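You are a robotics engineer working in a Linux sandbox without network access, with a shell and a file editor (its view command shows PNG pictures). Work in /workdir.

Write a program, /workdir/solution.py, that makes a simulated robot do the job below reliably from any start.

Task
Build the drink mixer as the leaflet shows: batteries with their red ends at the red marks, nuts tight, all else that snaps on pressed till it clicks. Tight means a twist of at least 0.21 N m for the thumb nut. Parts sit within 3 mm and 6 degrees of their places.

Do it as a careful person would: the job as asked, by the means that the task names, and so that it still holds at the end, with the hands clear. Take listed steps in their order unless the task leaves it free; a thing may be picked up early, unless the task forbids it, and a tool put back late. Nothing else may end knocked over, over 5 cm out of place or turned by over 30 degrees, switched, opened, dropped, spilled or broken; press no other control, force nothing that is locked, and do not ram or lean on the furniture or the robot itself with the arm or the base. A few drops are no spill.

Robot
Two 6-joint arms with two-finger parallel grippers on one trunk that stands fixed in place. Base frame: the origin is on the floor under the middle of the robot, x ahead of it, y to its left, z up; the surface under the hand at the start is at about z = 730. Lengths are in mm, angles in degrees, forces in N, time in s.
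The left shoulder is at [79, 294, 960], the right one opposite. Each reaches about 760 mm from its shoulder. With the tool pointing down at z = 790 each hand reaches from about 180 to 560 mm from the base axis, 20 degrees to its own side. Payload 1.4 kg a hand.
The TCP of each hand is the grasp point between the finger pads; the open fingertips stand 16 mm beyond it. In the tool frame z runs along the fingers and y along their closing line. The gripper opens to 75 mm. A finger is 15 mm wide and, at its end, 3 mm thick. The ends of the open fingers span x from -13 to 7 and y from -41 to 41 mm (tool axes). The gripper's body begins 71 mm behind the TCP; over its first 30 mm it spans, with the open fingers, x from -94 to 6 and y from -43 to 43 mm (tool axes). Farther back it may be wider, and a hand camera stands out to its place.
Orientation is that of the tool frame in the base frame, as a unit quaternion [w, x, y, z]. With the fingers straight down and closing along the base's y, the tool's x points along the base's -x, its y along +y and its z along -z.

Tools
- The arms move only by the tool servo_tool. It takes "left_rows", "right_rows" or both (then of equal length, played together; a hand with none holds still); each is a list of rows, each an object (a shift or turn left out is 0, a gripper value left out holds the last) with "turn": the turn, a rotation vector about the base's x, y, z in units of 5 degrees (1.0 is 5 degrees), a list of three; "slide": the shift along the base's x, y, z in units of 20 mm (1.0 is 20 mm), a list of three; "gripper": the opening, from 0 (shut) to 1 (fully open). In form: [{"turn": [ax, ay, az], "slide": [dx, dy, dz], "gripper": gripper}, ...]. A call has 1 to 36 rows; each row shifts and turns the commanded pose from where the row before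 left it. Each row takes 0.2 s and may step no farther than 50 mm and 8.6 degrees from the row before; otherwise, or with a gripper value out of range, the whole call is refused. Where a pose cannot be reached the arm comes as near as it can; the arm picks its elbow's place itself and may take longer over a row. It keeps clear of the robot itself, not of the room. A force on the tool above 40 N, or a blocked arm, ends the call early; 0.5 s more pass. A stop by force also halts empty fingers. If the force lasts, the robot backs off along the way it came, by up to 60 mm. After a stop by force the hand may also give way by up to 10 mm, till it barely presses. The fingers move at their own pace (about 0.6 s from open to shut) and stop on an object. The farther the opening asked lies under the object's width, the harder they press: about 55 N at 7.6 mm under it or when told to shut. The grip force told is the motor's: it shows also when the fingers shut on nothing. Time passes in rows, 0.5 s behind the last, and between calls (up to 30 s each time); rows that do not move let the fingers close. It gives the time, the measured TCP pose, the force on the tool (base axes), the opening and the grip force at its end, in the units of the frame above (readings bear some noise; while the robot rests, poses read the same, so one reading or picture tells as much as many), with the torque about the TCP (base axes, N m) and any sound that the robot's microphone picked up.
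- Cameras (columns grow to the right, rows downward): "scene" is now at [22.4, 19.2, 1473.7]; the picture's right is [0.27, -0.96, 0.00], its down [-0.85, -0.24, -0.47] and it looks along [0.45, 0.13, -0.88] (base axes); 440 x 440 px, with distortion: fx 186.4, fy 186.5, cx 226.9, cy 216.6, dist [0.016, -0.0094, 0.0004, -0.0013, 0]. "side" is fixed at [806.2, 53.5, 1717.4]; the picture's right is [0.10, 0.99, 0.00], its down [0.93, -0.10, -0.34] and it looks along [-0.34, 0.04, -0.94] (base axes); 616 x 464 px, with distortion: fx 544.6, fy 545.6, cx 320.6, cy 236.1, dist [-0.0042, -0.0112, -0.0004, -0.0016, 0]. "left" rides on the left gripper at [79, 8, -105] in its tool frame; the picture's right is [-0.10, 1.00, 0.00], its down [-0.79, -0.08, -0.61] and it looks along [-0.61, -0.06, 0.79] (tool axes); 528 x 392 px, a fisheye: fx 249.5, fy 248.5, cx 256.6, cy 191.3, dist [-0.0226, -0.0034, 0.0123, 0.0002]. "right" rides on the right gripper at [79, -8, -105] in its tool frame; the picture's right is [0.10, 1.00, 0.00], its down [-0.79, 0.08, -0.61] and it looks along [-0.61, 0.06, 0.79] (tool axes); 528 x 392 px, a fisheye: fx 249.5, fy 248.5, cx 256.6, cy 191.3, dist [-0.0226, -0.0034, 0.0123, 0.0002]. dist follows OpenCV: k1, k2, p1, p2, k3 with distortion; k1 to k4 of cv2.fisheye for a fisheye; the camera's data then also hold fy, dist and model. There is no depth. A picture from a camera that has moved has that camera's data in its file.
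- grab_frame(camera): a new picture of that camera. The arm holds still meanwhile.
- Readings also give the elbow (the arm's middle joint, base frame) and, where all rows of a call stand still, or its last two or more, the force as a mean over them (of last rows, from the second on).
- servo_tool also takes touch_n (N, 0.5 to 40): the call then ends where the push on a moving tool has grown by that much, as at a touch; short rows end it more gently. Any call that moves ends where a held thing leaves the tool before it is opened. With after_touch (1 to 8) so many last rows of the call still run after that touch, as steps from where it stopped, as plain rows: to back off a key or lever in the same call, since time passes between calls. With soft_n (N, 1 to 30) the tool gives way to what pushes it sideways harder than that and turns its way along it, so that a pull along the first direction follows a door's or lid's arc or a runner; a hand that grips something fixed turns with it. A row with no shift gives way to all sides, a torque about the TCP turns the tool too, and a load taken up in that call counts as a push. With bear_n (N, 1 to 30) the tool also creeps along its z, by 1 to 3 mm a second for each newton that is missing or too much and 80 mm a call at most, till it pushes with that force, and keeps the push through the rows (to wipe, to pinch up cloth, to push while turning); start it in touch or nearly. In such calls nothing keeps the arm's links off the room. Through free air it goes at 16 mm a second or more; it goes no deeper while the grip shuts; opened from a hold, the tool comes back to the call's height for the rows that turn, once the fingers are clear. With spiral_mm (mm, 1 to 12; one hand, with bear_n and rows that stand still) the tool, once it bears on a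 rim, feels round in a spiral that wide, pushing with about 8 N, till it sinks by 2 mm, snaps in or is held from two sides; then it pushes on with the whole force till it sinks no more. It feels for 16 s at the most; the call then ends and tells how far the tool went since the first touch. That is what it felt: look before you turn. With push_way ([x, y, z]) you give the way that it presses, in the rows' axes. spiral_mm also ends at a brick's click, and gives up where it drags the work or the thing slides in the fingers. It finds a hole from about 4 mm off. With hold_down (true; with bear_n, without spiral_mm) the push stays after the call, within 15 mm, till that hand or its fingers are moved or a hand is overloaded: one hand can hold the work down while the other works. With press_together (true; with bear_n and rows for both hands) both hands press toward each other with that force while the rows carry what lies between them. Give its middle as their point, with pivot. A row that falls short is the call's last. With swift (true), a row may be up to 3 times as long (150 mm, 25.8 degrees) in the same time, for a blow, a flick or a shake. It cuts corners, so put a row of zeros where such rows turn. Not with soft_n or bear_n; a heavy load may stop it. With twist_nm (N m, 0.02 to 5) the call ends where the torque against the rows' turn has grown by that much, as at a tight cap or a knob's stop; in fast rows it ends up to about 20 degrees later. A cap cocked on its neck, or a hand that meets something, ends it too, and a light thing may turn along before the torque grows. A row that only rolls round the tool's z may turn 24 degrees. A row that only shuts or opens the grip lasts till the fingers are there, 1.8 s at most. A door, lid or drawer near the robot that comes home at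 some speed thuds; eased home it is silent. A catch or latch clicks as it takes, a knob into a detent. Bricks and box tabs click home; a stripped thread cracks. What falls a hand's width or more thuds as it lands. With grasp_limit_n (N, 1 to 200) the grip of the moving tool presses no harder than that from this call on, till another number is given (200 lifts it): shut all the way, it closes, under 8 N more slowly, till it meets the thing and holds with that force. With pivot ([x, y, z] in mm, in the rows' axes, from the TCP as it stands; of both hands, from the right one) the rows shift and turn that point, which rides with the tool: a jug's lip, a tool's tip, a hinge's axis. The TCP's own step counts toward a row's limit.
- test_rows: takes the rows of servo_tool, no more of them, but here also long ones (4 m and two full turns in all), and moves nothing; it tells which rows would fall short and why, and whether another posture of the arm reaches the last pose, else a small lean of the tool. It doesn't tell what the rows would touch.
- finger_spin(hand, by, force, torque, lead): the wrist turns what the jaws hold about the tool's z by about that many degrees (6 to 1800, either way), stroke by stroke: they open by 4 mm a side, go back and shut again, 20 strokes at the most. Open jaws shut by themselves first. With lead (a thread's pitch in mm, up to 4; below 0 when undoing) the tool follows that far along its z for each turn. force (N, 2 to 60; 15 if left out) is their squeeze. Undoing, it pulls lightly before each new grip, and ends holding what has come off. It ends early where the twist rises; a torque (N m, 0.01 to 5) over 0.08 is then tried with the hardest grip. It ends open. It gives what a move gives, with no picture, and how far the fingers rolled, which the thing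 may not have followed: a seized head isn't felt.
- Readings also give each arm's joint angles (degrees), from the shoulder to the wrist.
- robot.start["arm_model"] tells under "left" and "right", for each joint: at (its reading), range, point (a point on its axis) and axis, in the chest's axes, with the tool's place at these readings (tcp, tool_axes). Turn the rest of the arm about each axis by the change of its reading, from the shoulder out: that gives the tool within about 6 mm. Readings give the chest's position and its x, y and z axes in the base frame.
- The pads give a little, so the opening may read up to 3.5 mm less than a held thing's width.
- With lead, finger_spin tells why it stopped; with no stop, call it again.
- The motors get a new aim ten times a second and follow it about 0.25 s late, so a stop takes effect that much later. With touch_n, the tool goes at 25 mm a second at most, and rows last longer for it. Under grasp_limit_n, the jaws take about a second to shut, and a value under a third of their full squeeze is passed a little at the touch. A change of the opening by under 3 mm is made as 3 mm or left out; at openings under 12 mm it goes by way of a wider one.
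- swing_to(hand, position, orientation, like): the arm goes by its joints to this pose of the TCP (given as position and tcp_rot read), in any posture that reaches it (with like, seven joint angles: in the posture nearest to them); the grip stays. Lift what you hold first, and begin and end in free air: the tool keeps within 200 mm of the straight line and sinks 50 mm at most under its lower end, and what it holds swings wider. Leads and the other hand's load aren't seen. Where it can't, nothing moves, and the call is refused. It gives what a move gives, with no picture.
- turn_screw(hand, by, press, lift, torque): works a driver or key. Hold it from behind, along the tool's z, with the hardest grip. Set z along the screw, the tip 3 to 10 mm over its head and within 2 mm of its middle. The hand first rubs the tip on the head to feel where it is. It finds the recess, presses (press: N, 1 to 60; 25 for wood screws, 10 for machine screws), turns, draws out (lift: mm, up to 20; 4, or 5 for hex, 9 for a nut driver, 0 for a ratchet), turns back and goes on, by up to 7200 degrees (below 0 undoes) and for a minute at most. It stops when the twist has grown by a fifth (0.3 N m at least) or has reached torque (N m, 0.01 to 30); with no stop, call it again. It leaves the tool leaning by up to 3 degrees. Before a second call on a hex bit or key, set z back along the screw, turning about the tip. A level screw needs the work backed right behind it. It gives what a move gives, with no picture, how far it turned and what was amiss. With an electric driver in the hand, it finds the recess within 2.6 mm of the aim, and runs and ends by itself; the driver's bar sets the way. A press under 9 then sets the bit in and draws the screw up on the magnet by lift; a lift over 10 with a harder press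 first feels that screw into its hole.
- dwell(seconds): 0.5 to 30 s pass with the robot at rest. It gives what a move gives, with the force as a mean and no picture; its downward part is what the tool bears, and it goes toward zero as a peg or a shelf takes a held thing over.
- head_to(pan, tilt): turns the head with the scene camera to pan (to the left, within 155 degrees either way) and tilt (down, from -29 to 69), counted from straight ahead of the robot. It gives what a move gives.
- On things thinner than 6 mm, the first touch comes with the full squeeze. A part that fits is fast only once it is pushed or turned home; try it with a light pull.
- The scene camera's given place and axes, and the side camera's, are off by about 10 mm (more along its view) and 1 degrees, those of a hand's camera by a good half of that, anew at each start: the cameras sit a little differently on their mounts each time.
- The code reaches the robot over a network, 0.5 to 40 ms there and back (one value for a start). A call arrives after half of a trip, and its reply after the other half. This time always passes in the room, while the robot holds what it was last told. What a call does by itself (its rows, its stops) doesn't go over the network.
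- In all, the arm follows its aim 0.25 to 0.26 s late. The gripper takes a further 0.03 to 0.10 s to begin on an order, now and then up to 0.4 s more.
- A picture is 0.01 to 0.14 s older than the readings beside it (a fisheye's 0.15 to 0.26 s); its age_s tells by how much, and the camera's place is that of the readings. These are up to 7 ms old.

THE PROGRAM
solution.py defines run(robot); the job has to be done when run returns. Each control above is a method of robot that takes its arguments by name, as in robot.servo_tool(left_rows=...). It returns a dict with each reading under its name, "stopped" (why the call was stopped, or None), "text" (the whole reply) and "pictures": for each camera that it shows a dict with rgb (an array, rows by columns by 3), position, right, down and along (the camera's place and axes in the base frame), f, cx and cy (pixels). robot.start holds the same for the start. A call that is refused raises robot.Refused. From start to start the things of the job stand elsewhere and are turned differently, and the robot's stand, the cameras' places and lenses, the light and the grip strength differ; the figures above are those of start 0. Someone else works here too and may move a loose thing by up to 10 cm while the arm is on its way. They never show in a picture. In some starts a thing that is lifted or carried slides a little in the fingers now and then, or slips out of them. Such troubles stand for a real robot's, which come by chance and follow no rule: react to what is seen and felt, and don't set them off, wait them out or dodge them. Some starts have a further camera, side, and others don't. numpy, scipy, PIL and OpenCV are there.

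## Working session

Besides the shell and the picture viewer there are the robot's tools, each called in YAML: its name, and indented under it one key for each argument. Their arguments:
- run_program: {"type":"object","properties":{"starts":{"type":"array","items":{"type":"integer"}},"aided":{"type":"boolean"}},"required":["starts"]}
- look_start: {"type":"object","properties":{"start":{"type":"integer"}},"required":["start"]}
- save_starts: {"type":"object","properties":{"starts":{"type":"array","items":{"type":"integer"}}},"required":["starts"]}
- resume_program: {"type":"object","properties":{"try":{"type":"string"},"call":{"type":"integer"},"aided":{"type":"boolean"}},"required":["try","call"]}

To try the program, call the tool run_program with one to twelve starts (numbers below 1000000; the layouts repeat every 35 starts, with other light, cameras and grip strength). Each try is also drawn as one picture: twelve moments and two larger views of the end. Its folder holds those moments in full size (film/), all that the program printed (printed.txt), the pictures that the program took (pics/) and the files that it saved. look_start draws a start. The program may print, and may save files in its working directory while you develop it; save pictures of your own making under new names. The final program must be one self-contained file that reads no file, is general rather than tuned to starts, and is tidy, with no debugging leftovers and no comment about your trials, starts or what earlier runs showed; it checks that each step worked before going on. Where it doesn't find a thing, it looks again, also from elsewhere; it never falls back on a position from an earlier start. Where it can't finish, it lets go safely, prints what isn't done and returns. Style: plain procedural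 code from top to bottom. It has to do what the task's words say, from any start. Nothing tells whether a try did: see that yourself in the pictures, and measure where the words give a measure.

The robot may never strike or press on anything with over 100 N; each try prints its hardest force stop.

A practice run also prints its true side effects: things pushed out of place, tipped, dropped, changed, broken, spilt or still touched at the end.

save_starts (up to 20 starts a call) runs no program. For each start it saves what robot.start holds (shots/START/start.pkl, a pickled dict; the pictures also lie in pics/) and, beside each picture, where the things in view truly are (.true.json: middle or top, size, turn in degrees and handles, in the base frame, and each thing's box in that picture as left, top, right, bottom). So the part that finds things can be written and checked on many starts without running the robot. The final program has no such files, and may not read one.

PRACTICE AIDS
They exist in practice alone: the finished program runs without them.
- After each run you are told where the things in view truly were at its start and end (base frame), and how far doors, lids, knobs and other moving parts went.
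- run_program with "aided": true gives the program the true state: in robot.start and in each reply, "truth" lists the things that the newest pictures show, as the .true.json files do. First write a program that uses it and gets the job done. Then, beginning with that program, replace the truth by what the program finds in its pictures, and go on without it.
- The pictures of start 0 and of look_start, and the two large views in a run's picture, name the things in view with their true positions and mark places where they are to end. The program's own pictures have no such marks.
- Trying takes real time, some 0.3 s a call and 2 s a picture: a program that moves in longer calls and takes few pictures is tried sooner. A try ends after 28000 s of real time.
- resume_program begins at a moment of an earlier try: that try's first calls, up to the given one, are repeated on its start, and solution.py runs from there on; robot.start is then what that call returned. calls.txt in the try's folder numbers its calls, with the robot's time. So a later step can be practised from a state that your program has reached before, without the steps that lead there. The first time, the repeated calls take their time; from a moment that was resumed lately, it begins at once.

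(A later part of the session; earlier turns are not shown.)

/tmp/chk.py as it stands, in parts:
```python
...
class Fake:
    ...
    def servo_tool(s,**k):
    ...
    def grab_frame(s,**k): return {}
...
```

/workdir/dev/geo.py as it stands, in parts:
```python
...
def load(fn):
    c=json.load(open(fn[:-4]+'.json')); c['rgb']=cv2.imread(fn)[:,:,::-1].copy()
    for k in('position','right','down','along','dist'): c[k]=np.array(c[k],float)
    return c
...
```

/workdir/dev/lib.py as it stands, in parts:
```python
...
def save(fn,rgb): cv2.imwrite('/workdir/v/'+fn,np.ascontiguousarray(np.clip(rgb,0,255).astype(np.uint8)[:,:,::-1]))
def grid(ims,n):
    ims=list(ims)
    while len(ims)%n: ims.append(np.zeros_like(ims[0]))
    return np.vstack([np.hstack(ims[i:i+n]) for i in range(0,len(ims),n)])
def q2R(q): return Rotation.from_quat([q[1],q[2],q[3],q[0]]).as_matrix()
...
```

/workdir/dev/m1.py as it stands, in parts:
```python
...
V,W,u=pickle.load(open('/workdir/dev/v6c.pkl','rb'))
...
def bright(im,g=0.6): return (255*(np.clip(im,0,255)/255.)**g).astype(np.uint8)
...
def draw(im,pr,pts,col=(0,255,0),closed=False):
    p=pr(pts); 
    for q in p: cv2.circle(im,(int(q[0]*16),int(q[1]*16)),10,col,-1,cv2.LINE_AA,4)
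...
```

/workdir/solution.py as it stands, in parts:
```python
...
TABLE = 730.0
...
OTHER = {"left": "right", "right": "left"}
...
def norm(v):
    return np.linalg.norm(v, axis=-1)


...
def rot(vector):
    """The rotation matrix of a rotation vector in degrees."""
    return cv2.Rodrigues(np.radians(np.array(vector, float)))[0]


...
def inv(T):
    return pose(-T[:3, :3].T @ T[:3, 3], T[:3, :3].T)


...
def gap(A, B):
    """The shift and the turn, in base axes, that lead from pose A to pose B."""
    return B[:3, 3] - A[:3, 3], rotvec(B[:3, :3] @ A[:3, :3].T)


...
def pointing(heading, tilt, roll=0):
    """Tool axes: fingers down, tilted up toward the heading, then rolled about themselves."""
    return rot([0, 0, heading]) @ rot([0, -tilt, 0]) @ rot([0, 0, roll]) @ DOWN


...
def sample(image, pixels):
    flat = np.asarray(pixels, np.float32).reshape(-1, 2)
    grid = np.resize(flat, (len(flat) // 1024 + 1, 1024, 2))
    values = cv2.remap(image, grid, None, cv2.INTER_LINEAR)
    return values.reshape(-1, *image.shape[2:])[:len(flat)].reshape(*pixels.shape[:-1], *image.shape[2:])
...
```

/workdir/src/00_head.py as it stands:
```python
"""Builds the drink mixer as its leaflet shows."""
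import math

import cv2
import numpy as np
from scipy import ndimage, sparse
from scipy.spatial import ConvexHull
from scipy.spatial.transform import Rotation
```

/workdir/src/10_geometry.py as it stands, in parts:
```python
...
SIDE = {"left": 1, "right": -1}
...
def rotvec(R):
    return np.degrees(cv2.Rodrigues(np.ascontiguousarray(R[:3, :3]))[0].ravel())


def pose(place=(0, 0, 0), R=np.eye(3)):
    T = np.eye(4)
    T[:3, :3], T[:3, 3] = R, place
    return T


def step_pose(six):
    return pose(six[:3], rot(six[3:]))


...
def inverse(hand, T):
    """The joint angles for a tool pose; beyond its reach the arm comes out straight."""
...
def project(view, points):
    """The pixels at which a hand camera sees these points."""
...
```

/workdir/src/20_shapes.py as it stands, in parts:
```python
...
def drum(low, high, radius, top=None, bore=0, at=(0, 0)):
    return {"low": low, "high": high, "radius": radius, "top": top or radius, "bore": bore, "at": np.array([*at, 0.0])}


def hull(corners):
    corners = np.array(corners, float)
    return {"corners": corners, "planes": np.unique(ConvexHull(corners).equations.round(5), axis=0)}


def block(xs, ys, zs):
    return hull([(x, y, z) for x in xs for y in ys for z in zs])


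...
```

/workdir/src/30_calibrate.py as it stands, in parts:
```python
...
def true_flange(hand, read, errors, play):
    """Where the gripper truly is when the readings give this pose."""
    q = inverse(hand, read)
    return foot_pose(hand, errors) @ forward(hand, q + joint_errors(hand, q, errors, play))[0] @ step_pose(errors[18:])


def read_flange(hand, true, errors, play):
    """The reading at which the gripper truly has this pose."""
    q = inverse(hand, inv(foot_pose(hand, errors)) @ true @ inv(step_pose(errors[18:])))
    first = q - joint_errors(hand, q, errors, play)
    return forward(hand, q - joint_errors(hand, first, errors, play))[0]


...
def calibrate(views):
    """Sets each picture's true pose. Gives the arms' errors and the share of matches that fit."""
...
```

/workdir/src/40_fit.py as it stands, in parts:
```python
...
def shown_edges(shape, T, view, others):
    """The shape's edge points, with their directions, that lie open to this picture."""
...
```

```bash
cd /workdir; head -1 runs/007_start2/printed.txt; grep -v "^right_\|^left_\|^chest\|^head" runs/007_start2/printed.txt | cut -c1-200 | grep -v "^[789][0-9]0 " ; grep "^[789][0-9]0 " runs/007_start2/printed.txt | sed 's/left hand would fall short: //; s/, [0-9]*//g' | cut -c1-75; cat > /tmp/a.py <<'EOF'
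exec(open('/workdir/dev/lib.py').read())
L=pickle.load(open('runs/007_start2/log.pkl','rb')); h='left'; prev=None
for i,(n,k,r) in enumerate(L):
    if h+'_position' not in r or n=='test_rows': continue
    T=pose(r[h+'_position'],q2R(r[h+'_tcp_rot']))
    if prev is not None and (3<=i<=42 or i>=62):
        c=np.sum([row.get('slide',[0,0,0]) for row in k.get(h+'_rows',[{}])],0)*20
        print(i,c.round(0),(T[:3,3]-prev[:3,3]).round(1),(inverse(h,T)-inverse(h,prev)).round(1),r[h+'_wrist_force'])
    prev=T
EOF
python3 /tmp/a.py | tr -s ' '
```

```text
True /workdir/runs/007_start2
True /workdir/runs/007_start2
t: 80.9
left joints allow a turn about the tool's z of: [130.0, -110.0]
stopped in row 6 (left hand): the force on the tool changed by as much as was asked; the commanded pose now lies on the row's line, as far along as the tool got
t: 103.5
left joints allow a turn about the tool's z of: [120.0, -120.0]
t: 106.0
left joints allow a turn about the tool's z of: [120.0, -120.0]
760 300 0 row 21 (row 21: the arm would meet the robot's body; short by 5.0
760 300 40 row 10 (row 10: the arm would meet the robot's body; short
760 100 0 row 25 (row 25: the arm would meet the robot's body; short by 9.0
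760 100 40 row 10 (row 10: the arm would meet the robot's body; short
760 450 0 row 25 (row 25: the arm would meet the robot's body; short by 10.
760 450 40 row 20 (row 20: the arm would meet the robot's body; short by 9.
800 300 0 row 20 (row 20: the arm would meet the robot's body; short by 9.0
800 300 40 row 10 (row 10: the arm would meet the robot's body; short
800 100 0 row 25 (row 25: the arm would meet the robot's body; short by 9.0
800 100 40 row 10 (row 10: the arm would meet the robot's body; short
800 450 0 row 25 (row 25: the arm would meet the robot's body; short by 10.
800 450 40 row 20 (row 20: the arm would meet the robot's body; short by 5.
850 300 0 row 19 (row 19: the arm would meet the robot's body; short by 6.0
850 300 40 row 16 (row 16: the arm would meet the robot's body; short by 8.
850 100 0 row 25 (row 25: the arm would meet the robot's body; short by 9.0
850 100 40 row 25 (row 25: the arm would meet the robot's body; short by 12
850 450 0 every row is in reach
850 450 40 every row is in reach
900 300 0 row 21 (row 21: the arm would meet the robot's body; short by 10.
900 300 40 row 14 (row 14: the arm would meet the robot's body; short by 13
900 100 0 every row is in reach
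900 100 40 every row is in reach
900 450 0 every row is in reach
900 450 40 every row is in reach
3 [1. 0. 0.] [ 1.7 -1.2 0.2] [ 0. 0.4 -0.6 0.1 -0.2 0.1] [1.7, -0.8, 0.4]
4 [1. 0. 0.] [ 0.1 -0.3 0. ] [ 0. 0. -0.1 0. 0. 0. ] [0.4, -0.4, 1.3]
5 [1. 0. 0.] [ 0.1 0.5 -0.2] [-0.1 -0. 0.1 -0.1 -0. -0.1] [-0.8, 0.0, 0.1]
6 [1. 0. 0.] [0.8 0.2 0.2] [-0. 0.1 -0.1 -0.1 0.2 0.1] [-1.7, 0.4, -0.7]
7 [1. 0. 0.] [1.7 0. 1.5] [-0. 0.2 -0.6 0.2 0. -0.1] [-1.4, 1.3, -0.8]
8 [1. 0. 0.] [ 1.7 0.5 -0.6] [-0.1 0.4 -0.5 0.1 -0. 0. ] [-3.6, 0.8, -1.0]
9 [1. 0. 0.] [0.7 0.1 0.5] [-0. 0.2 -0.4 0.2 -0.1 -0.1] [-2.4, 0.4, -0.6]
10 [-1. 0. 0.] [-0.3 0.1 -0.3] [-0. 0. -0. 0.1 -0. 0. ] [1.4, -0.4, 0.8]
11 [-1. 0. 0.] [-1.7 -0.7 -2.1] [ 0.1 -0.1 0.6 -0.2 0. 0. ] [5.4, -1.8, 1.2]
12 [-1. 0. 0.] [ 0.1 0.2 -0.4] [-0. 0.1 -0.1 0.1 -0. 0.1] [2.2, -0.9, 1.0]
13 [-1. 0. 0.] [-1.8 0.2 -0.7] [ 0. -0.4 0.7 -0.2 0. 0. ] [1.3, -0.3, 0.1]
14 [-1. 0. 0.] [-0.9 0.3 -1. ] [-0. 0. 0.1 0.1 -0.1 -0.1] [2.1, -0.7, 0.4]
15 [-1. 0. 0.] [-1. 0.3 -0.7] [ 0. -0.3 0.6 -0.3 0. 0. ] [2.3, -0.2, 0.4]
16 [-1. 0. 0.] [-1.1 -0.7 0. ] [ 0.1 -0.2 0.4 -0.1 0. -0. ] [0.1, -0.3, 0.8]
17 [-1. 0. 0.] [ 0. 0.1 -0.1] [-0. -0. 0. -0. -0. -0.] [1.6, 0.4, -0.2]
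18 [-1. 0. 0.] [-0.9 0. 0.9] [ 0. -0.3 0.4 -0.2 0.1 0.1] [1.8, -0.8, 0.3]
19 [1. 0. 0.] [0.2 0.4 0. ] [-0.1 0. -0. 0. -0. -0. ] [1.4, 0.1, 1.3]
20 [1. 0. 0.] [-0.2 -0.7 -0.2] [ 0.1 -0. 0.1 -0.1 0. -0.1] [2.1, -1.3, 1.7]
21 [1. 0. 0.] [1.4 0.4 2.3] [-0.1 0.1 -0.6 0.3 0. 0. ] [-2.6, 1.1, -0.9]
22 [1. 0. 0.] [ 1.5 -0.1 2. ] [-0. 0. -0.3 -0. 0.1 0.1] [-0.5, 0.7, -1.1]
23 [0. 1. 0.] [ 0.3 1.2 -0.1] [-0.2 -0. 0.1 -0. -0.1 -0.1] [0.0, -0.1, 0.1]
24 [0. 1. 0.] [0.1 0.4 0. ] [-0.1 -0. 0. -0. -0. -0. ] [-0.1, -0.1, 0.9]
25 [0. 1. 0.] [-0.1 0.1 0.1] [-0. -0. 0. -0. 0. 0.1] [0.7, -0.8, 0.4]
26 [0. 1. 0.] [0.5 1.4 0. ] [-0.2 0. -0. 0. -0.1 -0.1] [0.8, -0.1, 0.9]
27 [0. 1. 0.] [-0.9 0.3 -2.3] [-0. 0.1 0.2 0.1 -0.1 -0.1] [1.8, -0.2, 0.6]
28 [0. 1. 0.] [0.4 1.5 0. ] [-0.2 -0. 0. -0. -0.1 -0.2] [0.1, 0.3, 0.0]
29 [0. 1. 0.] [ 0.4 1.3 -0.1] [-0.2 0. 0. -0. -0.1 -0.1] [1.1, -0.4, 1.1]
30 [ 0. -1. 0.] [-0.2 -0.6 0.1] [ 0.1 -0. -0. 0. 0. 0.1] [0.9, -0.2, 0.5]
31 [ 0. -1. 0.] [-0.2 -0.4 0. ] [ 0.1 -0. 0. -0. 0. 0. ] [-0.5, -0.4, -0.2]
32 [ 0. -1. 0.] [ 0. -0.6 -0.1] [ 0.1 0. -0.1 0. 0. -0.1] [0.7, 0.0, -0.6]
33 [ 0. -1. 0.] [ 0.1 -0.8 1. ] [ 0.1 -0. -0.1 0.1 0.1 0.1] [-1.4, 0.9, -0.4]
34 [ 0. -1. 0.] [ 0. -0.1 0.1] [ 0. 0. -0. 0. 0. 0.] [-2.1, 0.1, -0.5]
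35 [ 0. -1. 0.] [ 0.2 -0.7 1.3] [ 0. -0.1 -0.1 0. -0.1 0. ] [-4.3, 2.2, -1.3]
36 [ 0. -1. 0.] [-0.9 -2.3 0.3] [ 0.3 -0.1 0. 0. 0.2 0.2] [-1.9, 1.2, -0.4]
37 [ 0. -1. 0.] [ 0.7 -1.6 0.8] [ 0.1 0.1 -0.2 -0.1 -0. 0. ] [3.7, -0.9, 1.4]
38 [ 0. -1. 0.] [ 0.1 0. -0.3] [-0. 0.1 -0.2 0.2 -0. -0. ] [-1.1, 0.3, 0.9]
39 [0. 1. 0.] [0. 0. 0.] [0. 0. 0. 0. 0. 0.] [-0.8, 0.6, -0.3]
40 [0. 1. 0.] [-0.9 0.9 -2. ] [-0. -0. 0.4 -0.1 0.1 -0. ] [0.5, -0.4, 0.3]
41 [0. 1. 0.] [-1. 1. -2.9] [-0.1 -0.1 0.8 -0.4 -0.1 0. ] [1.8, -1.3, 0.7]
42 [0. 1. 0.] [0.1 0.6 0.2] [-0.1 0.1 -0.3 0.3 -0.1 -0. ] [-1.1, -0.6, -0.7]
62 [0. 0. 1.] [-0.3 0.5 -0.1] [-0.1 0.1 -0.2 0.3 -0.1 -0. ] [-1.0, 0.7, -0.8]
63 [0 0 0] [0. 0. 0.2] [ 0. -0.1 0.2 -0.2 0. -0. ] [-1.3, 0.2, -0.7]
64 [0 0 0] [0.2 0. 0.3] [-0. 0.1 -0.2 0.1 -0. -0. ] [-1.5, 0.8, -0.4]
65 [-162. 28. -60.] [-159.7 27. -59.5] [ 2.7 -12.3 27.1 10.3 -0.3 2.5] [1.6, -1.2, 0.3]
66 [ -2. 1. -130.] [ -1.1 0.7 -125.3] [ -0.1 11.1 14.9 -27.1 0. 0.5] [3.1, -1.3, 0.1]
67 [ 0. 0. -50.] [ -2. 0.2 -18.5] [ 0.1 2.7 0.8 -3. 0. 0.1] [-0.5, -0.3, 0.4]
68 [ 0. 0. -2.] [ 0.4 0.3 -0.7] [-0.1 0.1 0.1 -0.3 0. -0.1] [0.8, -0.9, 1.3]
69 [ 0. 0. -2.] [ 0. 0.2 -0.2] [-0. 0. 0. -0. -0. -0.] [-0.5, -1.6, 4.2]
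70 [ 0. 0. -2.] [ 0. 0. -0.2] [ 0. 0. 0. -0. 0. 0.] [-0.8, 0.2, 5.4]
71 [ 0. 0. -2.] [ 0. -0.1 -0.1] [ 0. 0. -0. -0. 0. 0.] [-0.1, 0.5, 5.0]
72 [ 0. 0. -2.] [-0.1 -0.2 -0.3] [ 0. 0. 0. -0.1 0. 0. ] [-0.9, 0.0, 6.3]
73 [ 0. 0. -2.] [ 0. 0.1 -0.1] [-0. 0. 0. -0. 0. 0.1] [-1.3, 0.0, 6.9]
74 [ 0. 0. -2.] [ 0. 0. -0.3] [ 0. 0. 0. -0.1 0. 0. ] [-2.0, 0.5, 9.3]
75 [0. 0. 2.] [0. 0.2 0.2] [-0. -0. 0. 0. -0. -0.] [-0.8, -0.3, 7.2]
76 [0. 0. 2.] [0.1 0.1 0.2] [-0. -0. -0. 0. -0. -0.] [-1.2, -1.5, 6.7]
77 [0. 0. 2.] [-0.1 -0.3 0.3] [ 0. -0. -0. 0.1 0. 0. ] [0.1, -0.8, 4.2]
78 [0. 0. 2.] [0.1 0.2 0.1] [-0. -0. -0. 0. -0. -0.] [0.4, 0.4, 3.3]
79 [0. 0. 2.] [0. 0.1 0.1] [-0. 0.1 -0.1 0.2 -0. -0.1] [-0.3, -1.2, 3.0]
80 [0. 0. 2.] [0.1 0. 0.4] [-0. -0. -0. 0.1 -0. -0. ] [0.9, -0.9, 2.1]
81 [0. 0. 2.] [ 0. -0.1 0.2] [ 0. -0. -0. 0. 0. 0.] [1.5, -1.4, 0.6]
82 [0. 0. 2.] [0. 0.1 0.1] [-0. -0. 0. 0. -0. -0.] [0.3, -0.4, -0.8]
83 [0. 0. 2.] [-1.4 0.6 0.4] [ 0. -0.1 0.1 0.3 0.1 0. ] [0.9, -0.5, -0.5]
84 [0. 0. 2.] [-0.8 -0.1 0.7] [ 0. -0.1 -0.1 0.4 -0. 0.1] [0.4, -1.0, -0.6]
85 [0. 0. 2.] [ 0.4 -0.1 2.8] [ 0. -0.4 -0.1 0.4 0. -0.1] [0.3, -0.3, -1.4]
86 [0 0 0] [ 2.7 -0.8 -5.7] [-0. 1.4 -0.8 -0.5 -0. -0. ] [-2.7, 0.3, 9.3]
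87 [0 0 0] [ 0.3 0.3 -1.7] [-0. 0.8 -0.9 0.9 0.1 0.1] [-2.3, 0.0, 20.2]
88 [ 0. 0. 100.] [ 0.1 -0.2 65.9] [-0. -8.9 -3.4 11.8 -0.1 -0.1] [0.8, 0.4, -0.4]
```

```bash
cd /workdir
cat >> src/20_shapes.py <<'EOF'


def finger_tips(hand, width):
    """The ends of both fingers as a hand's camera sees them; one is thicker, mirrored between the hands."""
    tips = []
    for side, front, thick in ((SIDE[hand], 4, 6.2), (-SIDE[hand], 7, 4.2)):
        tips.append(hull([(x, side * (width / 2 + outer * (thick - 0.18 * z)), z) for z, back in ((15.5, -6.5), (-10, -26.5))
                          for outer in (0, 1) for x in (back, front if outer else 6)]))
    return tips


def gripper(width):
    fingers = [hull([(x, side * (width / 2 + y), z) for z, back, thick in part for x in (back, 7) for y in (0, thick)])
               for side in (-1, 1) for part in (((16, -7, 3.3), (-22, -37, 10.5)), ((-22, -37, 10.5), (-62, -88, 27)))]
    return fingers + [block((-96, 10), (-46 - width / 4, 46 + width / 4), (-101, -56)), drum(-200, -101, 32, at=(-44, 0))]


SHAPES = {
    "base": [block((-129, 129), (-72, 72), (3, 23.4)), block((-122.3, -65.7), (-57, 57), (23.4, 42.4)),
             drum(23.4, 169.3, 3.8, at=(-12, 0)), drum(23.4, 169.3, 3.8, at=(96, 0)),
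             drum(23.4, 32, 2.9, at=(-34, -49.6)), drum(23.4, 27.2, 34.7, bore=32.5, at=(42, 0))],
    "battery": [drum(-25, 24, 7)],
    "knob": [drum(0, 11, 10.4), drum(11, 16.6, 10.4, 8.6)],
    "cover": [block((-32.2, 32.2), (-61, 61), (0, 6.8)), block((-5.6, 5.6), (-21.2, 21.2), (6.8, 19.3))],
    "dish": [drum(0.8, 11.5, 30.3, bore=27.5)],
    "beaker": [drum(1, 89.8, 26.3, 27.6)],
    "sleeve": [drum(0.5, 113, 8.7, bore=4.3)],
    "bridge": [block((-67.7, 67.7), (-21.8, 21.8), (0, 12.3)), drum(12.2, 12.3, 12.5),
               drum(12.2, 12.3, 4.6, at=(-54, 0)), drum(12.2, 12.3, 4.6, at=(54, 0))],
    "ring": [drum(0.2, 7.5, 10.6, bore=4.4)],
    "nut": [drum(0.8, 13.5, 13.6, bore=4)],
    "whisk": [drum(1, 6.5, 10.5), drum(6.5, 90.7, 2), drum(90.7, 100.2, 11.4), drum(100.2, 110.6, 14.9)],
    "motor": [drum(0, 40.2, 19.8)],
    "cap": [drum(0, 28, 24.2), drum(28, 36.2, 24.2, 21)],
}
EOF
cat > /tmp/a.py <<'EOF'
exec(open('/workdir/dev/m1.py').read())
ims=[]
for h,first,off,s0 in(('left',24,0,0),('right',30,24,12)):
    M=step_pose(u[off+18:off+24])@V[first]['mount']
    med=np.percentile([v['rgb'] for v in V[s0:s0+12]],70,axis=0).astype(np.float32)
    for k,rgb in enumerate([med]+[V[first+k]['rgb'] for k in range(4)]):
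        w=V[first+max(k-1,0)]['width']
        v=dict(V[first],T=M,rgb=rgb.astype(np.uint8),colour=rgb.astype(np.float32)/np.float32([140,125,85]),field=np.ones((392,528),np.float32),hands=[])
        T,m=fit(finger_tips(h,w),np.eye(4),[v],[3,3,3,.5,.5,1.5],spans=(6,4,3,2,1.5,1.5))
        print(h,w,T[:3,3],rotvec(T),round(m,2))
        if k<2:
            im=cv2.resize(bright(v['rgb']),None,fx=4,fy=4,interpolation=cv2.INTER_CUBIC); pts,_=shown_edges(finger_tips(h,w),T,v,[])
            draw(im,lambda P:project(v,P)*4+1.5,pts); ims.append(im[600:1000,650:1450][::-1,::-1])
save('a.png',grid(ims,2))
EOF
python3 /tmp/a.py
```

```text
left 75.0 [ 0.44  1.97 -1.74] [ 0.03 -0.   -0.24] 0.34
left 75.0 [ 0.41  2.04 -1.35] [-0.   0.  -0.2] 0.28
left 53.0 [ 0.45  2.16 -1.57] [-0.01 -0.02  0.25] 0.33
left 30.0 [ 0.5   2.11 -1.35] [-0.04 -0.01  0.3 ] 0.34
left 15.0 [ 0.61  2.07 -1.28] [-0.09 -0.01  0.15] 0.32
right 75.0 [ 0.14  1.09 -0.59] [ 0.05 -0.02 -0.66] 0.35
right 75.0 [ 0.14  1.07 -0.55] [ 0.04 -0.03 -0.67] 0.36
right 53.0 [ 0.21  1.11 -0.13] [-0.02  0.03 -0.64] 0.36
right 30.0 [ 0.12  1.12 -0.04] [ 0.16 -0.   -0.53] 0.36
right 15.0 [-0.1   1.1   0.52] [ 0.19 -0.02 -1.71] 0.41
```

View /workdir/v/a.png

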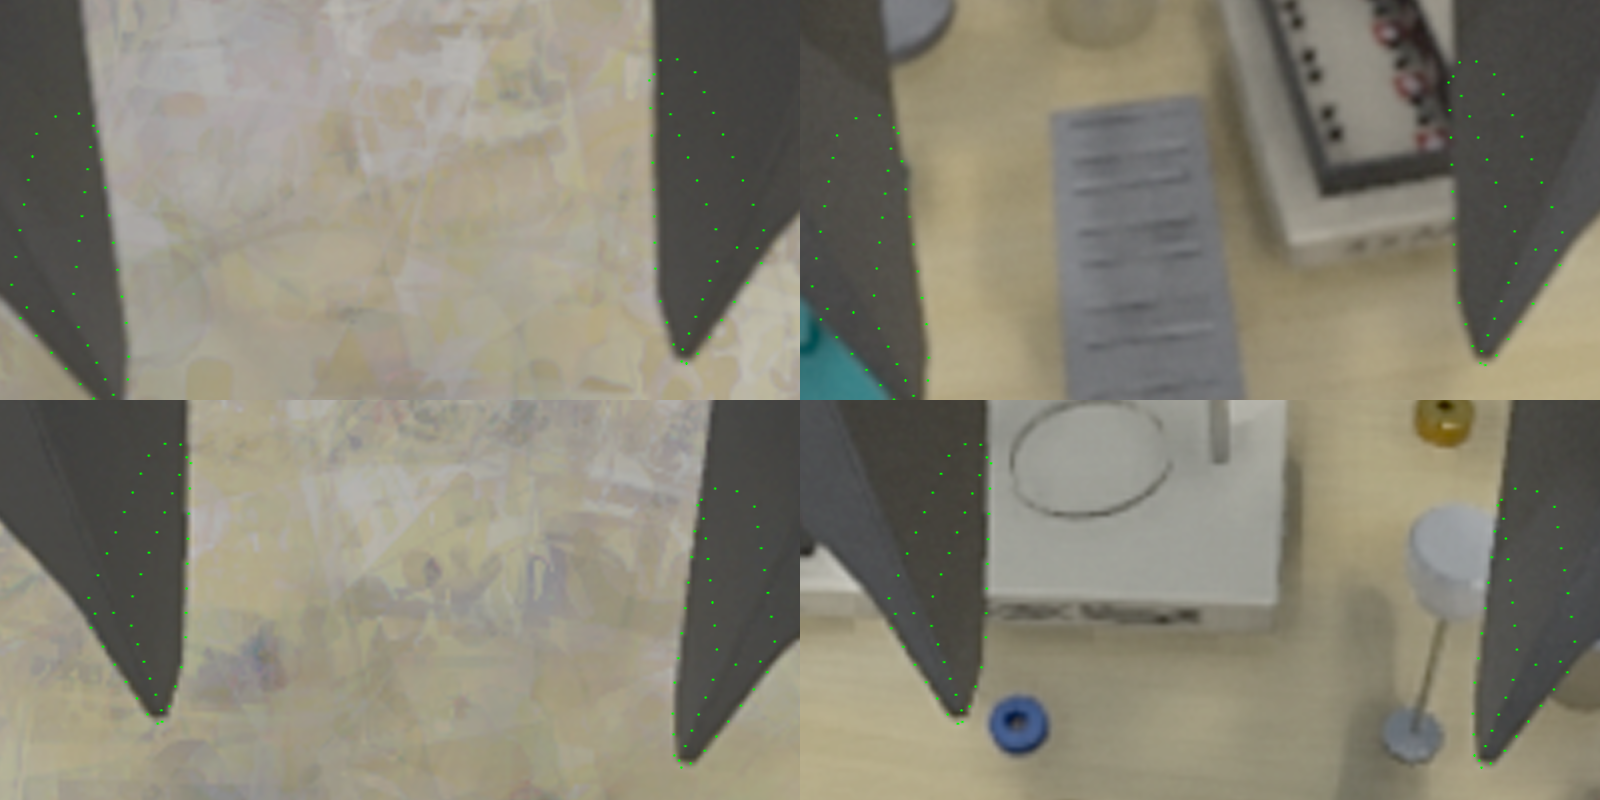

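```bash
cd /workdir; sed -i 's/^import math$/import math\nfrom types import SimpleNamespace/' src/00_head.py
cat > src/45_robot.py <<'EOF'
# ---------------------------------------------------------------- the robot

state = SimpleNamespace(robot=None, reply=None, read={}, width={}, play={"left": 0.0, "right": 0.0},
                        errors={"left": np.zeros(24), "right": np.zeros(24)}, mount={}, given_mount={}, wood={})


def note(reply):
    for hand in SIDE:
        w, x, y, z = reply[hand + "_tcp_rot"]
        T = pose(reply[hand + "_position"], Rotation.from_quat([x, y, z, w]).as_matrix())
        swing = inverse(hand, T)[0] - inverse(hand, state.read.get(hand, T))[0]
        state.play[hand] = np.clip(state.play[hand] + swing / 0.15, -1, 1)
        state.read[hand], state.width[hand] = T, reply[hand + "_gripper_width"]
    state.reply = reply
    return reply


def tool(hand):
    """Where the hand's TCP truly is."""
    return true_flange(hand, state.read[hand], state.errors[hand], state.play[hand])


def as_read(hand, T):
    return read_flange(hand, T, state.errors[hand], state.play[hand])


def force(hand):
    return np.array(state.reply[hand + "_wrist_force"])


def row(shift=(0, 0, 0), turn=(0, 0, 0)):
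    return {"slide": [float(v) / 20 for v in shift], "turn": [float(v) / 5 for v in turn]}


def rows_along(start, path, pace):
    """Rows that lead through these poses, at most pace mm each."""
    rows = []
    for goal in path:
        shift, turn = gap(start, goal)
        count = math.ceil(max(norm(shift) / pace, norm(turn) / 8, 1e-6))
        rows += [row(shift / count, turn / count)] * count
        start = goal
    return rows


def servo(hand, rows, **options):
    for first in range(0, len(rows), 36):
        reply = note(state.robot.servo_tool(**{hand + "_rows": rows[first:first + 36]}, **options))
        if reply["stopped"] or "out of reach" in reply["text"]:
            break
    return reply


def follow(hand, path, pace=35, **options):
    return servo(hand, rows_along(state.read[hand], [as_read(hand, T) for T in path], pace) + [{}], **options)


def settle(hand, T, within=0.8, tries=6):
    """Nudges the hand, which trails its command, until it stands at this pose."""
    for _ in range(tries):
        shift, turn = gap(tool(hand), T)
        if norm(shift) < within and norm(turn) < within:
            break
        share = 1 if norm(shift) > 3 else 0.75
        servo(hand, rows_along(pose(), [pose(shift * share, rot(turn * share))], 10) + [{}])


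def jaws(hand, width, **options):
    return servo(hand, [{"gripper": float(np.clip(width / 75, 0, 1))}, {}], **options)


def raw_picture(hand):
    shot = state.robot.grab_frame(camera=hand)["pictures"][hand]
    axes = Rotation.from_matrix(np.array([shot["right"], shot["down"], shot["along"]]).T).as_matrix()
    return {"hand": hand, "rgb": shot["rgb"], "focal": np.array([shot["f"], shot["fy"]]), "centre": np.array([shot["cx"], shot["cy"]]),
            "dist": shot["dist"], "T": pose(shot["position"], axes), "read": state.read[hand], "play": state.play[hand]}


def develop(view, hands):
    """Adds the colours, as shares of the table's, and what hides the view."""
    height, width = view["rgb"].shape[:2]
    view["colour"] = view["rgb"].astype(np.float32) / state.wood[view["hand"]]
    view["field"] = np.zeros((height, width), np.float32)
    view["field"][3:-3, 3:-3] = np.hypot(*np.ogrid[3 - height // 2:height // 2 - 3, 3 - width // 2:width // 2 - 3]) < 250
    view["hands"] = hands
    return view


def picture(hand):
    view = raw_picture(hand)
    view["tool"] = true_flange(hand, view["T"] @ inv(state.given_mount[hand]), state.errors[hand], view["play"])
    view["T"] = view["tool"] @ state.mount[hand]
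    return develop(view, [(gripper(state.width[hand]), view["tool"]), (gripper(state.width[OTHER[hand]]), tool(OTHER[hand]))])
EOF
cat > src/50_survey.py <<'EOF'
# ---------------------------------------------------------------- the survey

# The left hand's poses, high over the table, as x, y, z, heading, tilt and roll; the right hand mirrors them.
SURVEY = [(250, 330, 950, 5, -8, 0), (330, 470, 960, 15, 12, -25), (450, 420, 965, 15, 22, 35), (470, 270, 960, 0, 28, -5),
          (400, 230, 940, -10, 0, -60), (300, 200, 940, -15, -5, 60), (480, 130, 965, -20, 26, 30), (440, 10, 960, -35, 20, -35),
          (330, 0, 945, -45, 8, 20), (240, 90, 945, -40, -12, -30), (330, 150, 990, -20, 15, 5), (400, 330, 935, 5, 5, 75)]
PARK = (230, 430, 980, 30, 0, 0)


def mirrored(hand, x, y, z, heading, tilt, roll):
    s = SIDE[hand]
    return pose([x, y * s, z], pointing(heading * s, tilt, roll * s))


def is_wood(colour):
    red, green, blue = np.moveaxis(np.log(colour + 0.02), -1, 0)
    return (np.abs(red - green) < 0.12) & (np.abs(blue - green) < 0.2) & (green > -1.1)


def survey_pictures(hand):
    views = []
    for place in SURVEY:
        follow(hand, [mirrored(hand, *place)] * 2)
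        views.append(raw_picture(hand))
    follow(hand, [mirrored(hand, *PARK)])
    mounts = np.array([inv(view["read"]) @ view["T"] for view in views])
    state.given_mount[hand] = pose(mounts[:, :3, 3].mean(0), Rotation.from_matrix(mounts[:, :3, :3]).mean().as_matrix())
    table = np.stack(np.meshgrid(np.arange(200, 560, 10.0), np.arange(-350, 350, 10.0), [TABLE]), -1).reshape(-1, 3)
    backdrop = np.percentile([view["rgb"] for view in views], 75, axis=0).astype(np.float32)
    clear = backdrop.mean(2) > 0.6 * np.median(backdrop[:140, 150:380])
    seen = [sample(view["rgb"], pixels)[sample(clear.astype(np.float32), pixels) > 0.99] for view in views for pixels in [project(view, table)]]
    state.wood[hand] = np.median(np.vstack(seen), 0).astype(np.float32)
    for view in views:
        view.update(mount=state.given_mount[hand], read=view["T"] @ inv(state.given_mount[hand]), clear=clear)
        develop(view, [])
    return views, develop(dict(views[0], rgb=backdrop), [])


def survey():
    """Pictures of the whole table, from which the arms' errors and the fingers' places are worked out."""
    for hand in SIDE:
        jaws(hand, 75)
        follow(hand, [mirrored(hand, *PARK)])
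    taken = {hand: survey_pictures(hand) for hand in SIDE}
    views = taken["left"][0] + taken["right"][0]
    errors, share = calibrate(views)
    for hand, (own, backdrop) in taken.items():
        backdrop["T"] = step_pose(errors[hand][18:]) @ state.given_mount[hand]
        fingers, _ = fit(finger_tips(hand, 75), pose(), [backdrop], [3, 3, 3, 0.5, 0.5, 1.5], spans=(8, 6, 4, 3, 2, 1.5, 1.5))
        state.errors[hand] = np.r_[errors[hand][:18], fingers[:3, 3], rotvec(fingers)]
        state.mount[hand] = inv(fingers) @ backdrop["T"]
        for view in own:
            view["hands"] = [(gripper(75), view["T"] @ inv(state.mount[hand]))]
    return views, share
EOF
cat > dev/exp_head.py <<'EOF'


import pickle, os, time
LOG=[]
np.set_printoptions(precision=1,suppress=True,linewidth=200)
def save_log(): pickle.dump(LOG,open('log.pkl','wb'))
class Rec:
    def __init__(s,robot): s.r=robot; s.start=robot.start; s.Refused=robot.Refused; s.n=0; LOG.append(('start',{},robot.start))
    def __getattr__(s,n):
        def f(**k):
            r=getattr(s.r,n)(**k); s.n+=1; LOG.append((n,k,r))
            return r
        return f
def slim(v): return {k:x for k,x in v.items() if k not in('colour','field')}
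def checkpoint(name,**extra):
    d={k:v for k,v in vars(state).items() if k not in('robot',)}; d['reply']=dict(d['reply'],pictures={})
    pickle.dump((d,extra),open(name+'.pkl','wb')); print('checkpoint',name,'after',state.robot.n,'calls')
def restore(robot,fn):
    d,extra=pickle.load(open(fn,'rb')); vars(state).update(d); state.robot=Rec(robot); return extra
def extra_text(r): return ' | '.join(l for l in r['text'].split('\n') if not l.startswith(('left_','right_','chest','head ','t:')) and 'joints allow' not in l)
EOF
cat > dev/e4.py <<'EOF'
def run(robot):
    state.robot=Rec(robot); note(robot.start); t=time.process_time()
    views,share=survey()
    print('share %.2f cpu %.0f'%(share,time.process_time()-t),state.errors['left'][18:],state.errors['right'][18:],state.wood)
    checkpoint('survey',views=[slim(v) for v in views])
EOF
cat > mk.sh <<'EOF'
#!/bin/bash
# usage: mk.sh [dev files]  -> solution.py
cd /workdir; for f in src/*.py "$@"; do cat $f; echo; echo; done | cat -s > solution.py; python3 -m py_compile solution.py
EOF
chmod +x mk.sh; ./mk.sh dev/exp_head.py dev/e4.py
```

```text
(no output)
```

run_program:
  starts: [2,0,13,28]

```text
start 2: the program ran to its end; ended at 73 s after 54 calls; force stops 0; side effects: none; picture: runs/008_start2/film.png
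truly, at the start (base frame, mm): mixer base middle [496.0, -7.0, 815.0], turned -86.0 degrees; drip dish middle [569.0, 269.0, 736.0], turned 79.0 degrees; steel beaker middle [557.0, 173.0, 775.0], turned -90.0 degrees; motor bridge middle [263.0, -169.0, 736.0], turned -170.0 degrees; post sleeve middle [425.0, -347.0, 795.0], turned -90.0 degrees; buffer ring middle [336.0, 77.0, 734.0], turned 124.0 degrees; post sleeve middle [475.0, -347.0, 795.0], turned -90.0 degrees; buffer ring middle [382.0, -53.0, 734.0], turned 85.0 degrees; whisk middle [394.0, -194.0, 786.0], turned -14.0 degrees; mixer battery middle [247.0, 225.0, 737.0], turned -126.0 degrees; mixer battery middle [214.0, 32.0, 737.0], turned 16.0 degrees; mixer battery middle [271.0, -33.0, 737.0], turned 19.0 degrees; mixer battery middle [297.0, 139.0, 737.0], turned -133.0 degrees; thumb nut middle [309.0, -357.0, 737.0], turned -34.0 degrees; thumb nut middle [558.0, -204.0, 737.0], turned -5.0 degrees; battery cover middle [424.0, 290.0, 740.0], turned -93.0 degrees
truly, at the end (base frame, mm): mixer base middle [496.0, -7.0, 815.0], turned -86.0 degrees; drip dish middle [569.0, 269.0, 736.0], turned 79.0 degrees; steel beaker middle [557.0, 173.0, 775.0], turned -90.0 degrees; motor bridge middle [263.0, -169.0, 736.0], turned -170.0 degrees; post sleeve middle [425.0, -347.0, 795.0], turned -90.0 degrees; buffer ring middle [336.0, 77.0, 734.0], turned 124.0 degrees; post sleeve middle [475.0, -347.0, 795.0], turned -90.0 degrees; buffer ring middle [382.0, -53.0, 734.0], turned 85.0 degrees; whisk middle [394.0, -194.0, 786.0], turned -14.0 degrees; mixer battery middle [247.0, 225.0, 737.0], turned -126.0 degrees; mixer battery middle [214.0, 32.0, 737.0], turned 16.0 degrees; mixer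 battery middle [271.0, -33.0, 737.0], turned 19.0 degrees; mixer battery middle [297.0, 139.0, 737.0], turned -133.0 degrees; thumb nut middle [309.0, -357.0, 737.0], turned -34.0 degrees; thumb nut middle [558.0, -204.0, 737.0], turned -5.0 degrees; battery cover middle [424.0, 290.0, 740.0], turned -93.0 degrees
share 0.72 cpu 9 [-0.   1.5 -2.6  0.  -0.  -0.2] [ 0.3  0.9 -0.   0.  -0.  -0.7] {'left': array([119., 108.,  80.], dtype=float32), 'right': array([116., 110.,  84.], dtype=float32)}
checkpoint survey after 54 calls

start 0: the program ran to its end; ended at 75 s after 54 calls; force stops 0; side effects: none; picture: runs/008_start0/film.png
truly, at the start (base frame, mm): mixer base middle [625.0, 100.0, 815.0], turned 92.0 degrees; drip dish middle [648.0, 399.0, 736.0], turned 178.0 degrees; steel beaker middle [649.0, 299.0, 775.0], turned -89.0 degrees; motor bridge middle [746.0, -124.0, 736.0], turned 83.0 degrees; post sleeve middle [525.0, -197.0, 795.0], turned -90.0 degrees; buffer ring middle [423.0, 442.0, 734.0], turned 5.0 degrees; post sleeve middle [575.0, -197.0, 795.0], turned -90.0 degrees; buffer ring middle [518.0, 232.0, 734.0], turned -134.0 degrees; whisk middle [494.0, 23.0, 786.0], turned 77.0 degrees; mixer battery middle [332.0, 343.0, 737.0], turned 65.0 degrees; mixer battery middle [537.0, 368.0, 737.0], turned -14.0 degrees; mixer battery middle [433.0, 182.0, 737.0], turned 76.0 degrees; mixer battery middle [405.0, 291.0, 737.0], turned 164.0 degrees; thumb nut middle [365.0, -61.0, 737.0], turned 114.0 degrees; thumb nut middle [393.0, -122.0, 737.0], turned 105.0 degrees; battery cover middle [530.0, 413.0, 740.0], turned -90.0 degrees
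truly, at the end (base frame, mm): mixer base middle [625.0, 100.0, 815.0], turned 92.0 degrees; drip dish middle [648.0, 399.0, 736.0], turned 178.0 degrees; steel beaker middle [649.0, 299.0, 775.0], turned -89.0 degrees; motor bridge middle [746.0, -124.0, 736.0], turned 83.0 degrees; post sleeve middle [525.0, -197.0, 795.0], turned -90.0 degrees; buffer ring middle [423.0, 442.0, 734.0], turned 5.0 degrees; post sleeve middle [575.0, -197.0, 795.0], turned -90.0 degrees; buffer ring middle [518.0, 232.0, 734.0], turned -134.0 degrees; whisk middle [494.0, 23.0, 786.0], turned 77.0 degrees; mixer battery middle [332.0, 343.0, 737.0], turned 65.0 degrees; mixer battery middle [537.0, 368.0, 737.0], turned -14.0 degrees; mixer battery middle [433.0, 182.0, 737.0], turned 76.0 degrees; mixer battery middle [405.0, 291.0, 737.0], turned 164.0 degrees; thumb nut middle [365.0, -61.0, 737.0], turned 114.0 degrees; thumb nut middle [393.0, -122.0, 737.0], turned 105.0 degrees; battery cover middle [530.0, 413.0, 740.0], turned -90.0 degrees
share 0.71 cpu 9 [-0.1 -1.  -2.3  0.1  0.  -1. ] [-1.2  1.1 -0.3 -0.1  0.   1.2] {'left': array([160., 150.,  99.], dtype=float32), 'right': array([162., 146.,  95.], dtype=float32)}
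checkpoint survey after 54 calls

start 13: the program ran to its end; ended at 74 s after 54 calls; force stops 0; side effects: none; picture: runs/008_start13/film.png
truly, at the start (base frame, mm): mixer base middle [583.0, 20.0, 815.0], turned -91.0 degrees; drip dish middle [603.0, 319.0, 736.0], turned 31.0 degrees; steel beaker middle [701.0, 233.0, 775.0], turned 171.0 degrees; motor bridge middle [492.0, -152.0, 736.0], turned 1.0 degrees; post sleeve middle [525.0, -297.0, 795.0], turned -90.0 degrees; buffer ring middle [718.0, 27.0, 734.0], turned -131.0 degrees; post sleeve middle [575.0, -297.0, 795.0], turned -90.0 degrees; buffer ring middle [358.0, -12.0, 734.0], turned -12.0 degrees; whisk middle [460.0, -64.0, 786.0], turned -171.0 degrees; mixer battery middle [419.0, 15.0, 737.0], turned -20.0 degrees; mixer battery middle [779.0, 267.0, 737.0], turned 129.0 degrees; mixer battery middle [374.0, 202.0, 737.0], turned 147.0 degrees; mixer battery middle [499.0, 356.0, 737.0], turned -167.0 degrees; thumb nut middle [333.0, -156.0, 737.0], turned -104.0 degrees; thumb nut middle [527.0, -218.0, 737.0], turned 66.0 degrees; battery cover middle [413.0, 106.0, 740.0], turned 86.0 degrees
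truly, at the end (base frame, mm): mixer base middle [583.0, 20.0, 815.0], turned -91.0 degrees; drip dish middle [603.0, 319.0, 736.0], turned 31.0 degrees; steel beaker middle [701.0, 233.0, 775.0], turned 171.0 degrees; motor bridge middle [492.0, -152.0, 736.0], turned 1.0 degrees; post sleeve middle [525.0, -297.0, 795.0], turned -90.0 degrees; buffer ring middle [718.0, 27.0, 734.0], turned -131.0 degrees; post sleeve middle [575.0, -297.0, 795.0], turned -90.0 degrees; buffer ring middle [358.0, -12.0, 734.0], turned -12.0 degrees; whisk middle [460.0, -64.0, 786.0], turned -171.0 degrees; mixer battery middle [419.0, 15.0, 737.0], turned -20.0 degrees; mixer battery middle [779.0, 267.0, 737.0], turned 129.0 degrees; mixer battery middle [374.0, 202.0, 737.0], turned 147.0 degrees; mixer battery middle [499.0, 356.0, 737.0], turned -167.0 degrees; thumb nut middle [333.0, -156.0, 737.0], turned -104.0 degrees; thumb nut middle [527.0, -218.0, 737.0], turned 66.0 degrees; battery cover middle [413.0, 106.0, 740.0], turned 86.0 degrees
share 0.76 cpu 9 [ 0.5 -0.4 -1.6  0.2  0.  -1.6] [ 1.2  0.9 -2.  -0.2  0.   1. ] {'left': array([154., 144., 106.], dtype=float32), 'right': array([164., 156., 117.], dtype=float32)}
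checkpoint survey after 54 calls

start 28: the program ran to its end; ended at 72 s after 54 calls; force stops 0; side effects: none; picture: runs/008_start28/film.png
truly, at the start (base frame, mm): mixer base middle [540.0, 28.0, 815.0], turned -90.0 degrees; drip dish middle [594.0, 324.0, 736.0], turned -179.0 degrees; steel beaker middle [638.0, 233.0, 775.0], turned 91.0 degrees; motor bridge middle [471.0, -151.0, 736.0], turned 1.0 degrees; post sleeve middle [475.0, -297.0, 795.0], turned -90.0 degrees; buffer ring middle [669.0, -134.0, 734.0], turned -20.0 degrees; post sleeve middle [525.0, -297.0, 795.0], turned -90.0 degrees; buffer ring middle [664.0, 144.0, 734.0], turned -67.0 degrees; whisk middle [645.0, -53.0, 743.0], turned -167.0 degrees; mixer battery middle [312.0, 302.0, 737.0], turned 95.0 degrees; mixer battery middle [426.0, 36.0, 737.0], turned 87.0 degrees; mixer battery middle [406.0, -86.0, 737.0], turned 32.0 degrees; mixer battery middle [395.0, 278.0, 737.0], turned 174.0 degrees; thumb nut middle [357.0, -171.0, 737.0], turned -2.0 degrees; thumb nut middle [558.0, -238.0, 737.0], turned -115.0 degrees; battery cover middle [283.0, 90.0, 740.0], turned -93.0 degrees
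truly, at the end (base frame, mm): mixer base middle [540.0, 28.0, 815.0], turned -90.0 degrees; drip dish middle [594.0, 324.0, 736.0], turned -179.0 degrees; steel beaker middle [638.0, 233.0, 775.0], turned 91.0 degrees; motor bridge middle [471.0, -151.0, 736.0], turned 1.0 degrees; post sleeve middle [475.0, -297.0, 795.0], turned -90.0 degrees; buffer ring middle [669.0, -134.0, 734.0], turned -20.0 degrees; post sleeve middle [525.0, -297.0, 795.0], turned -90.0 degrees; buffer ring middle [664.0, 144.0, 734.0], turned -67.0 degrees; whisk middle [645.0, -53.0, 743.0], turned -167.0 degrees; mixer battery middle [312.0, 302.0, 737.0], turned 95.0 degrees; mixer battery middle [426.0, 36.0, 737.0], turned 87.0 degrees; mixer battery middle [406.0, -86.0, 737.0], turned 32.0 degrees; mixer battery middle [395.0, 278.0, 737.0], turned 174.0 degrees; thumb nut middle [357.0, -171.0, 737.0], turned -2.0 degrees; thumb nut middle [558.0, -238.0, 737.0], turned -115.0 degrees; battery cover middle [283.0, 90.0, 740.0], turned -93.0 degrees
share 0.72 cpu 9 [ 0.8 -0.9 -0.7  0.2  0.  -1.1] [ 0.8 -0.9 -1.   0.  -0.   0.2] {'left': array([157., 141.,  99.], dtype=float32), 'right': array([155., 156., 118.], dtype=float32)}
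checkpoint survey after 54 calls
```

```bash
cd /workdir; ls -la --time-style=full-iso runs/*/survey.pkl; tail -n 3 runs/*/printed.txt | tail -20 | cut -c1-300
```

```text
-rw-r--r-- 1 agent agent 15395274 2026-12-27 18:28:04.195924030 +0000 runs/008_start0/survey.pkl
-rw-r--r-- 1 agent agent 15395270 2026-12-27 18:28:07.555923879 +0000 runs/008_start13/survey.pkl
-rw-r--r-- 1 agent agent 15395270 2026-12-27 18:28:06.527923925 +0000 runs/008_start2/survey.pkl
-rw-r--r-- 1 agent agent 15395271 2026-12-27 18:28:07.103923899 +0000 runs/008_start28/survey.pkl
==> runs/007_start2/printed.txt <==
900 100 40 every row is in reach
900 450 0 every row is in reach
900 450 40 every row is in reach

==> runs/008_start0/printed.txt <==
share 0.71 cpu 9 [-0.1 -1.  -2.3  0.1  0.  -1. ] [-1.2  1.1 -0.3 -0.1  0.   1.2] {'left': array([160., 150.,  99.], dtype=float32), 'right': array([162., 146.,  95.], dtype=float32)}
checkpoint survey after 54 calls

==> runs/008_start13/printed.txt <==
share 0.76 cpu 9 [ 0.5 -0.4 -1.6  0.2  0.  -1.6] [ 1.2  0.9 -2.  -0.2  0.   1. ] {'left': array([154., 144., 106.], dtype=float32), 'right': array([164., 156., 117.], dtype=float32)}
checkpoint survey after 54 calls

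==> runs/008_start2/printed.txt <==
share 0.72 cpu 9 [-0.   1.5 -2.6  0.  -0.  -0.2] [ 0.3  0.9 -0.   0.  -0.  -0.7] {'left': array([119., 108.,  80.], dtype=float32), 'right': array([116., 110.,  84.], dtype=float32)}
checkpoint survey after 54 calls

==> runs/008_start28/printed.txt <==
share 0.72 cpu 9 [ 0.8 -0.9 -0.7  0.2  0.  -1.1] [ 0.8 -0.9 -1.   0.  -0.   0.2] {'left': array([157., 141.,  99.], dtype=float32), 'right': array([155., 156., 118.], dtype=float32)}
checkpoint survey after 54 calls
```

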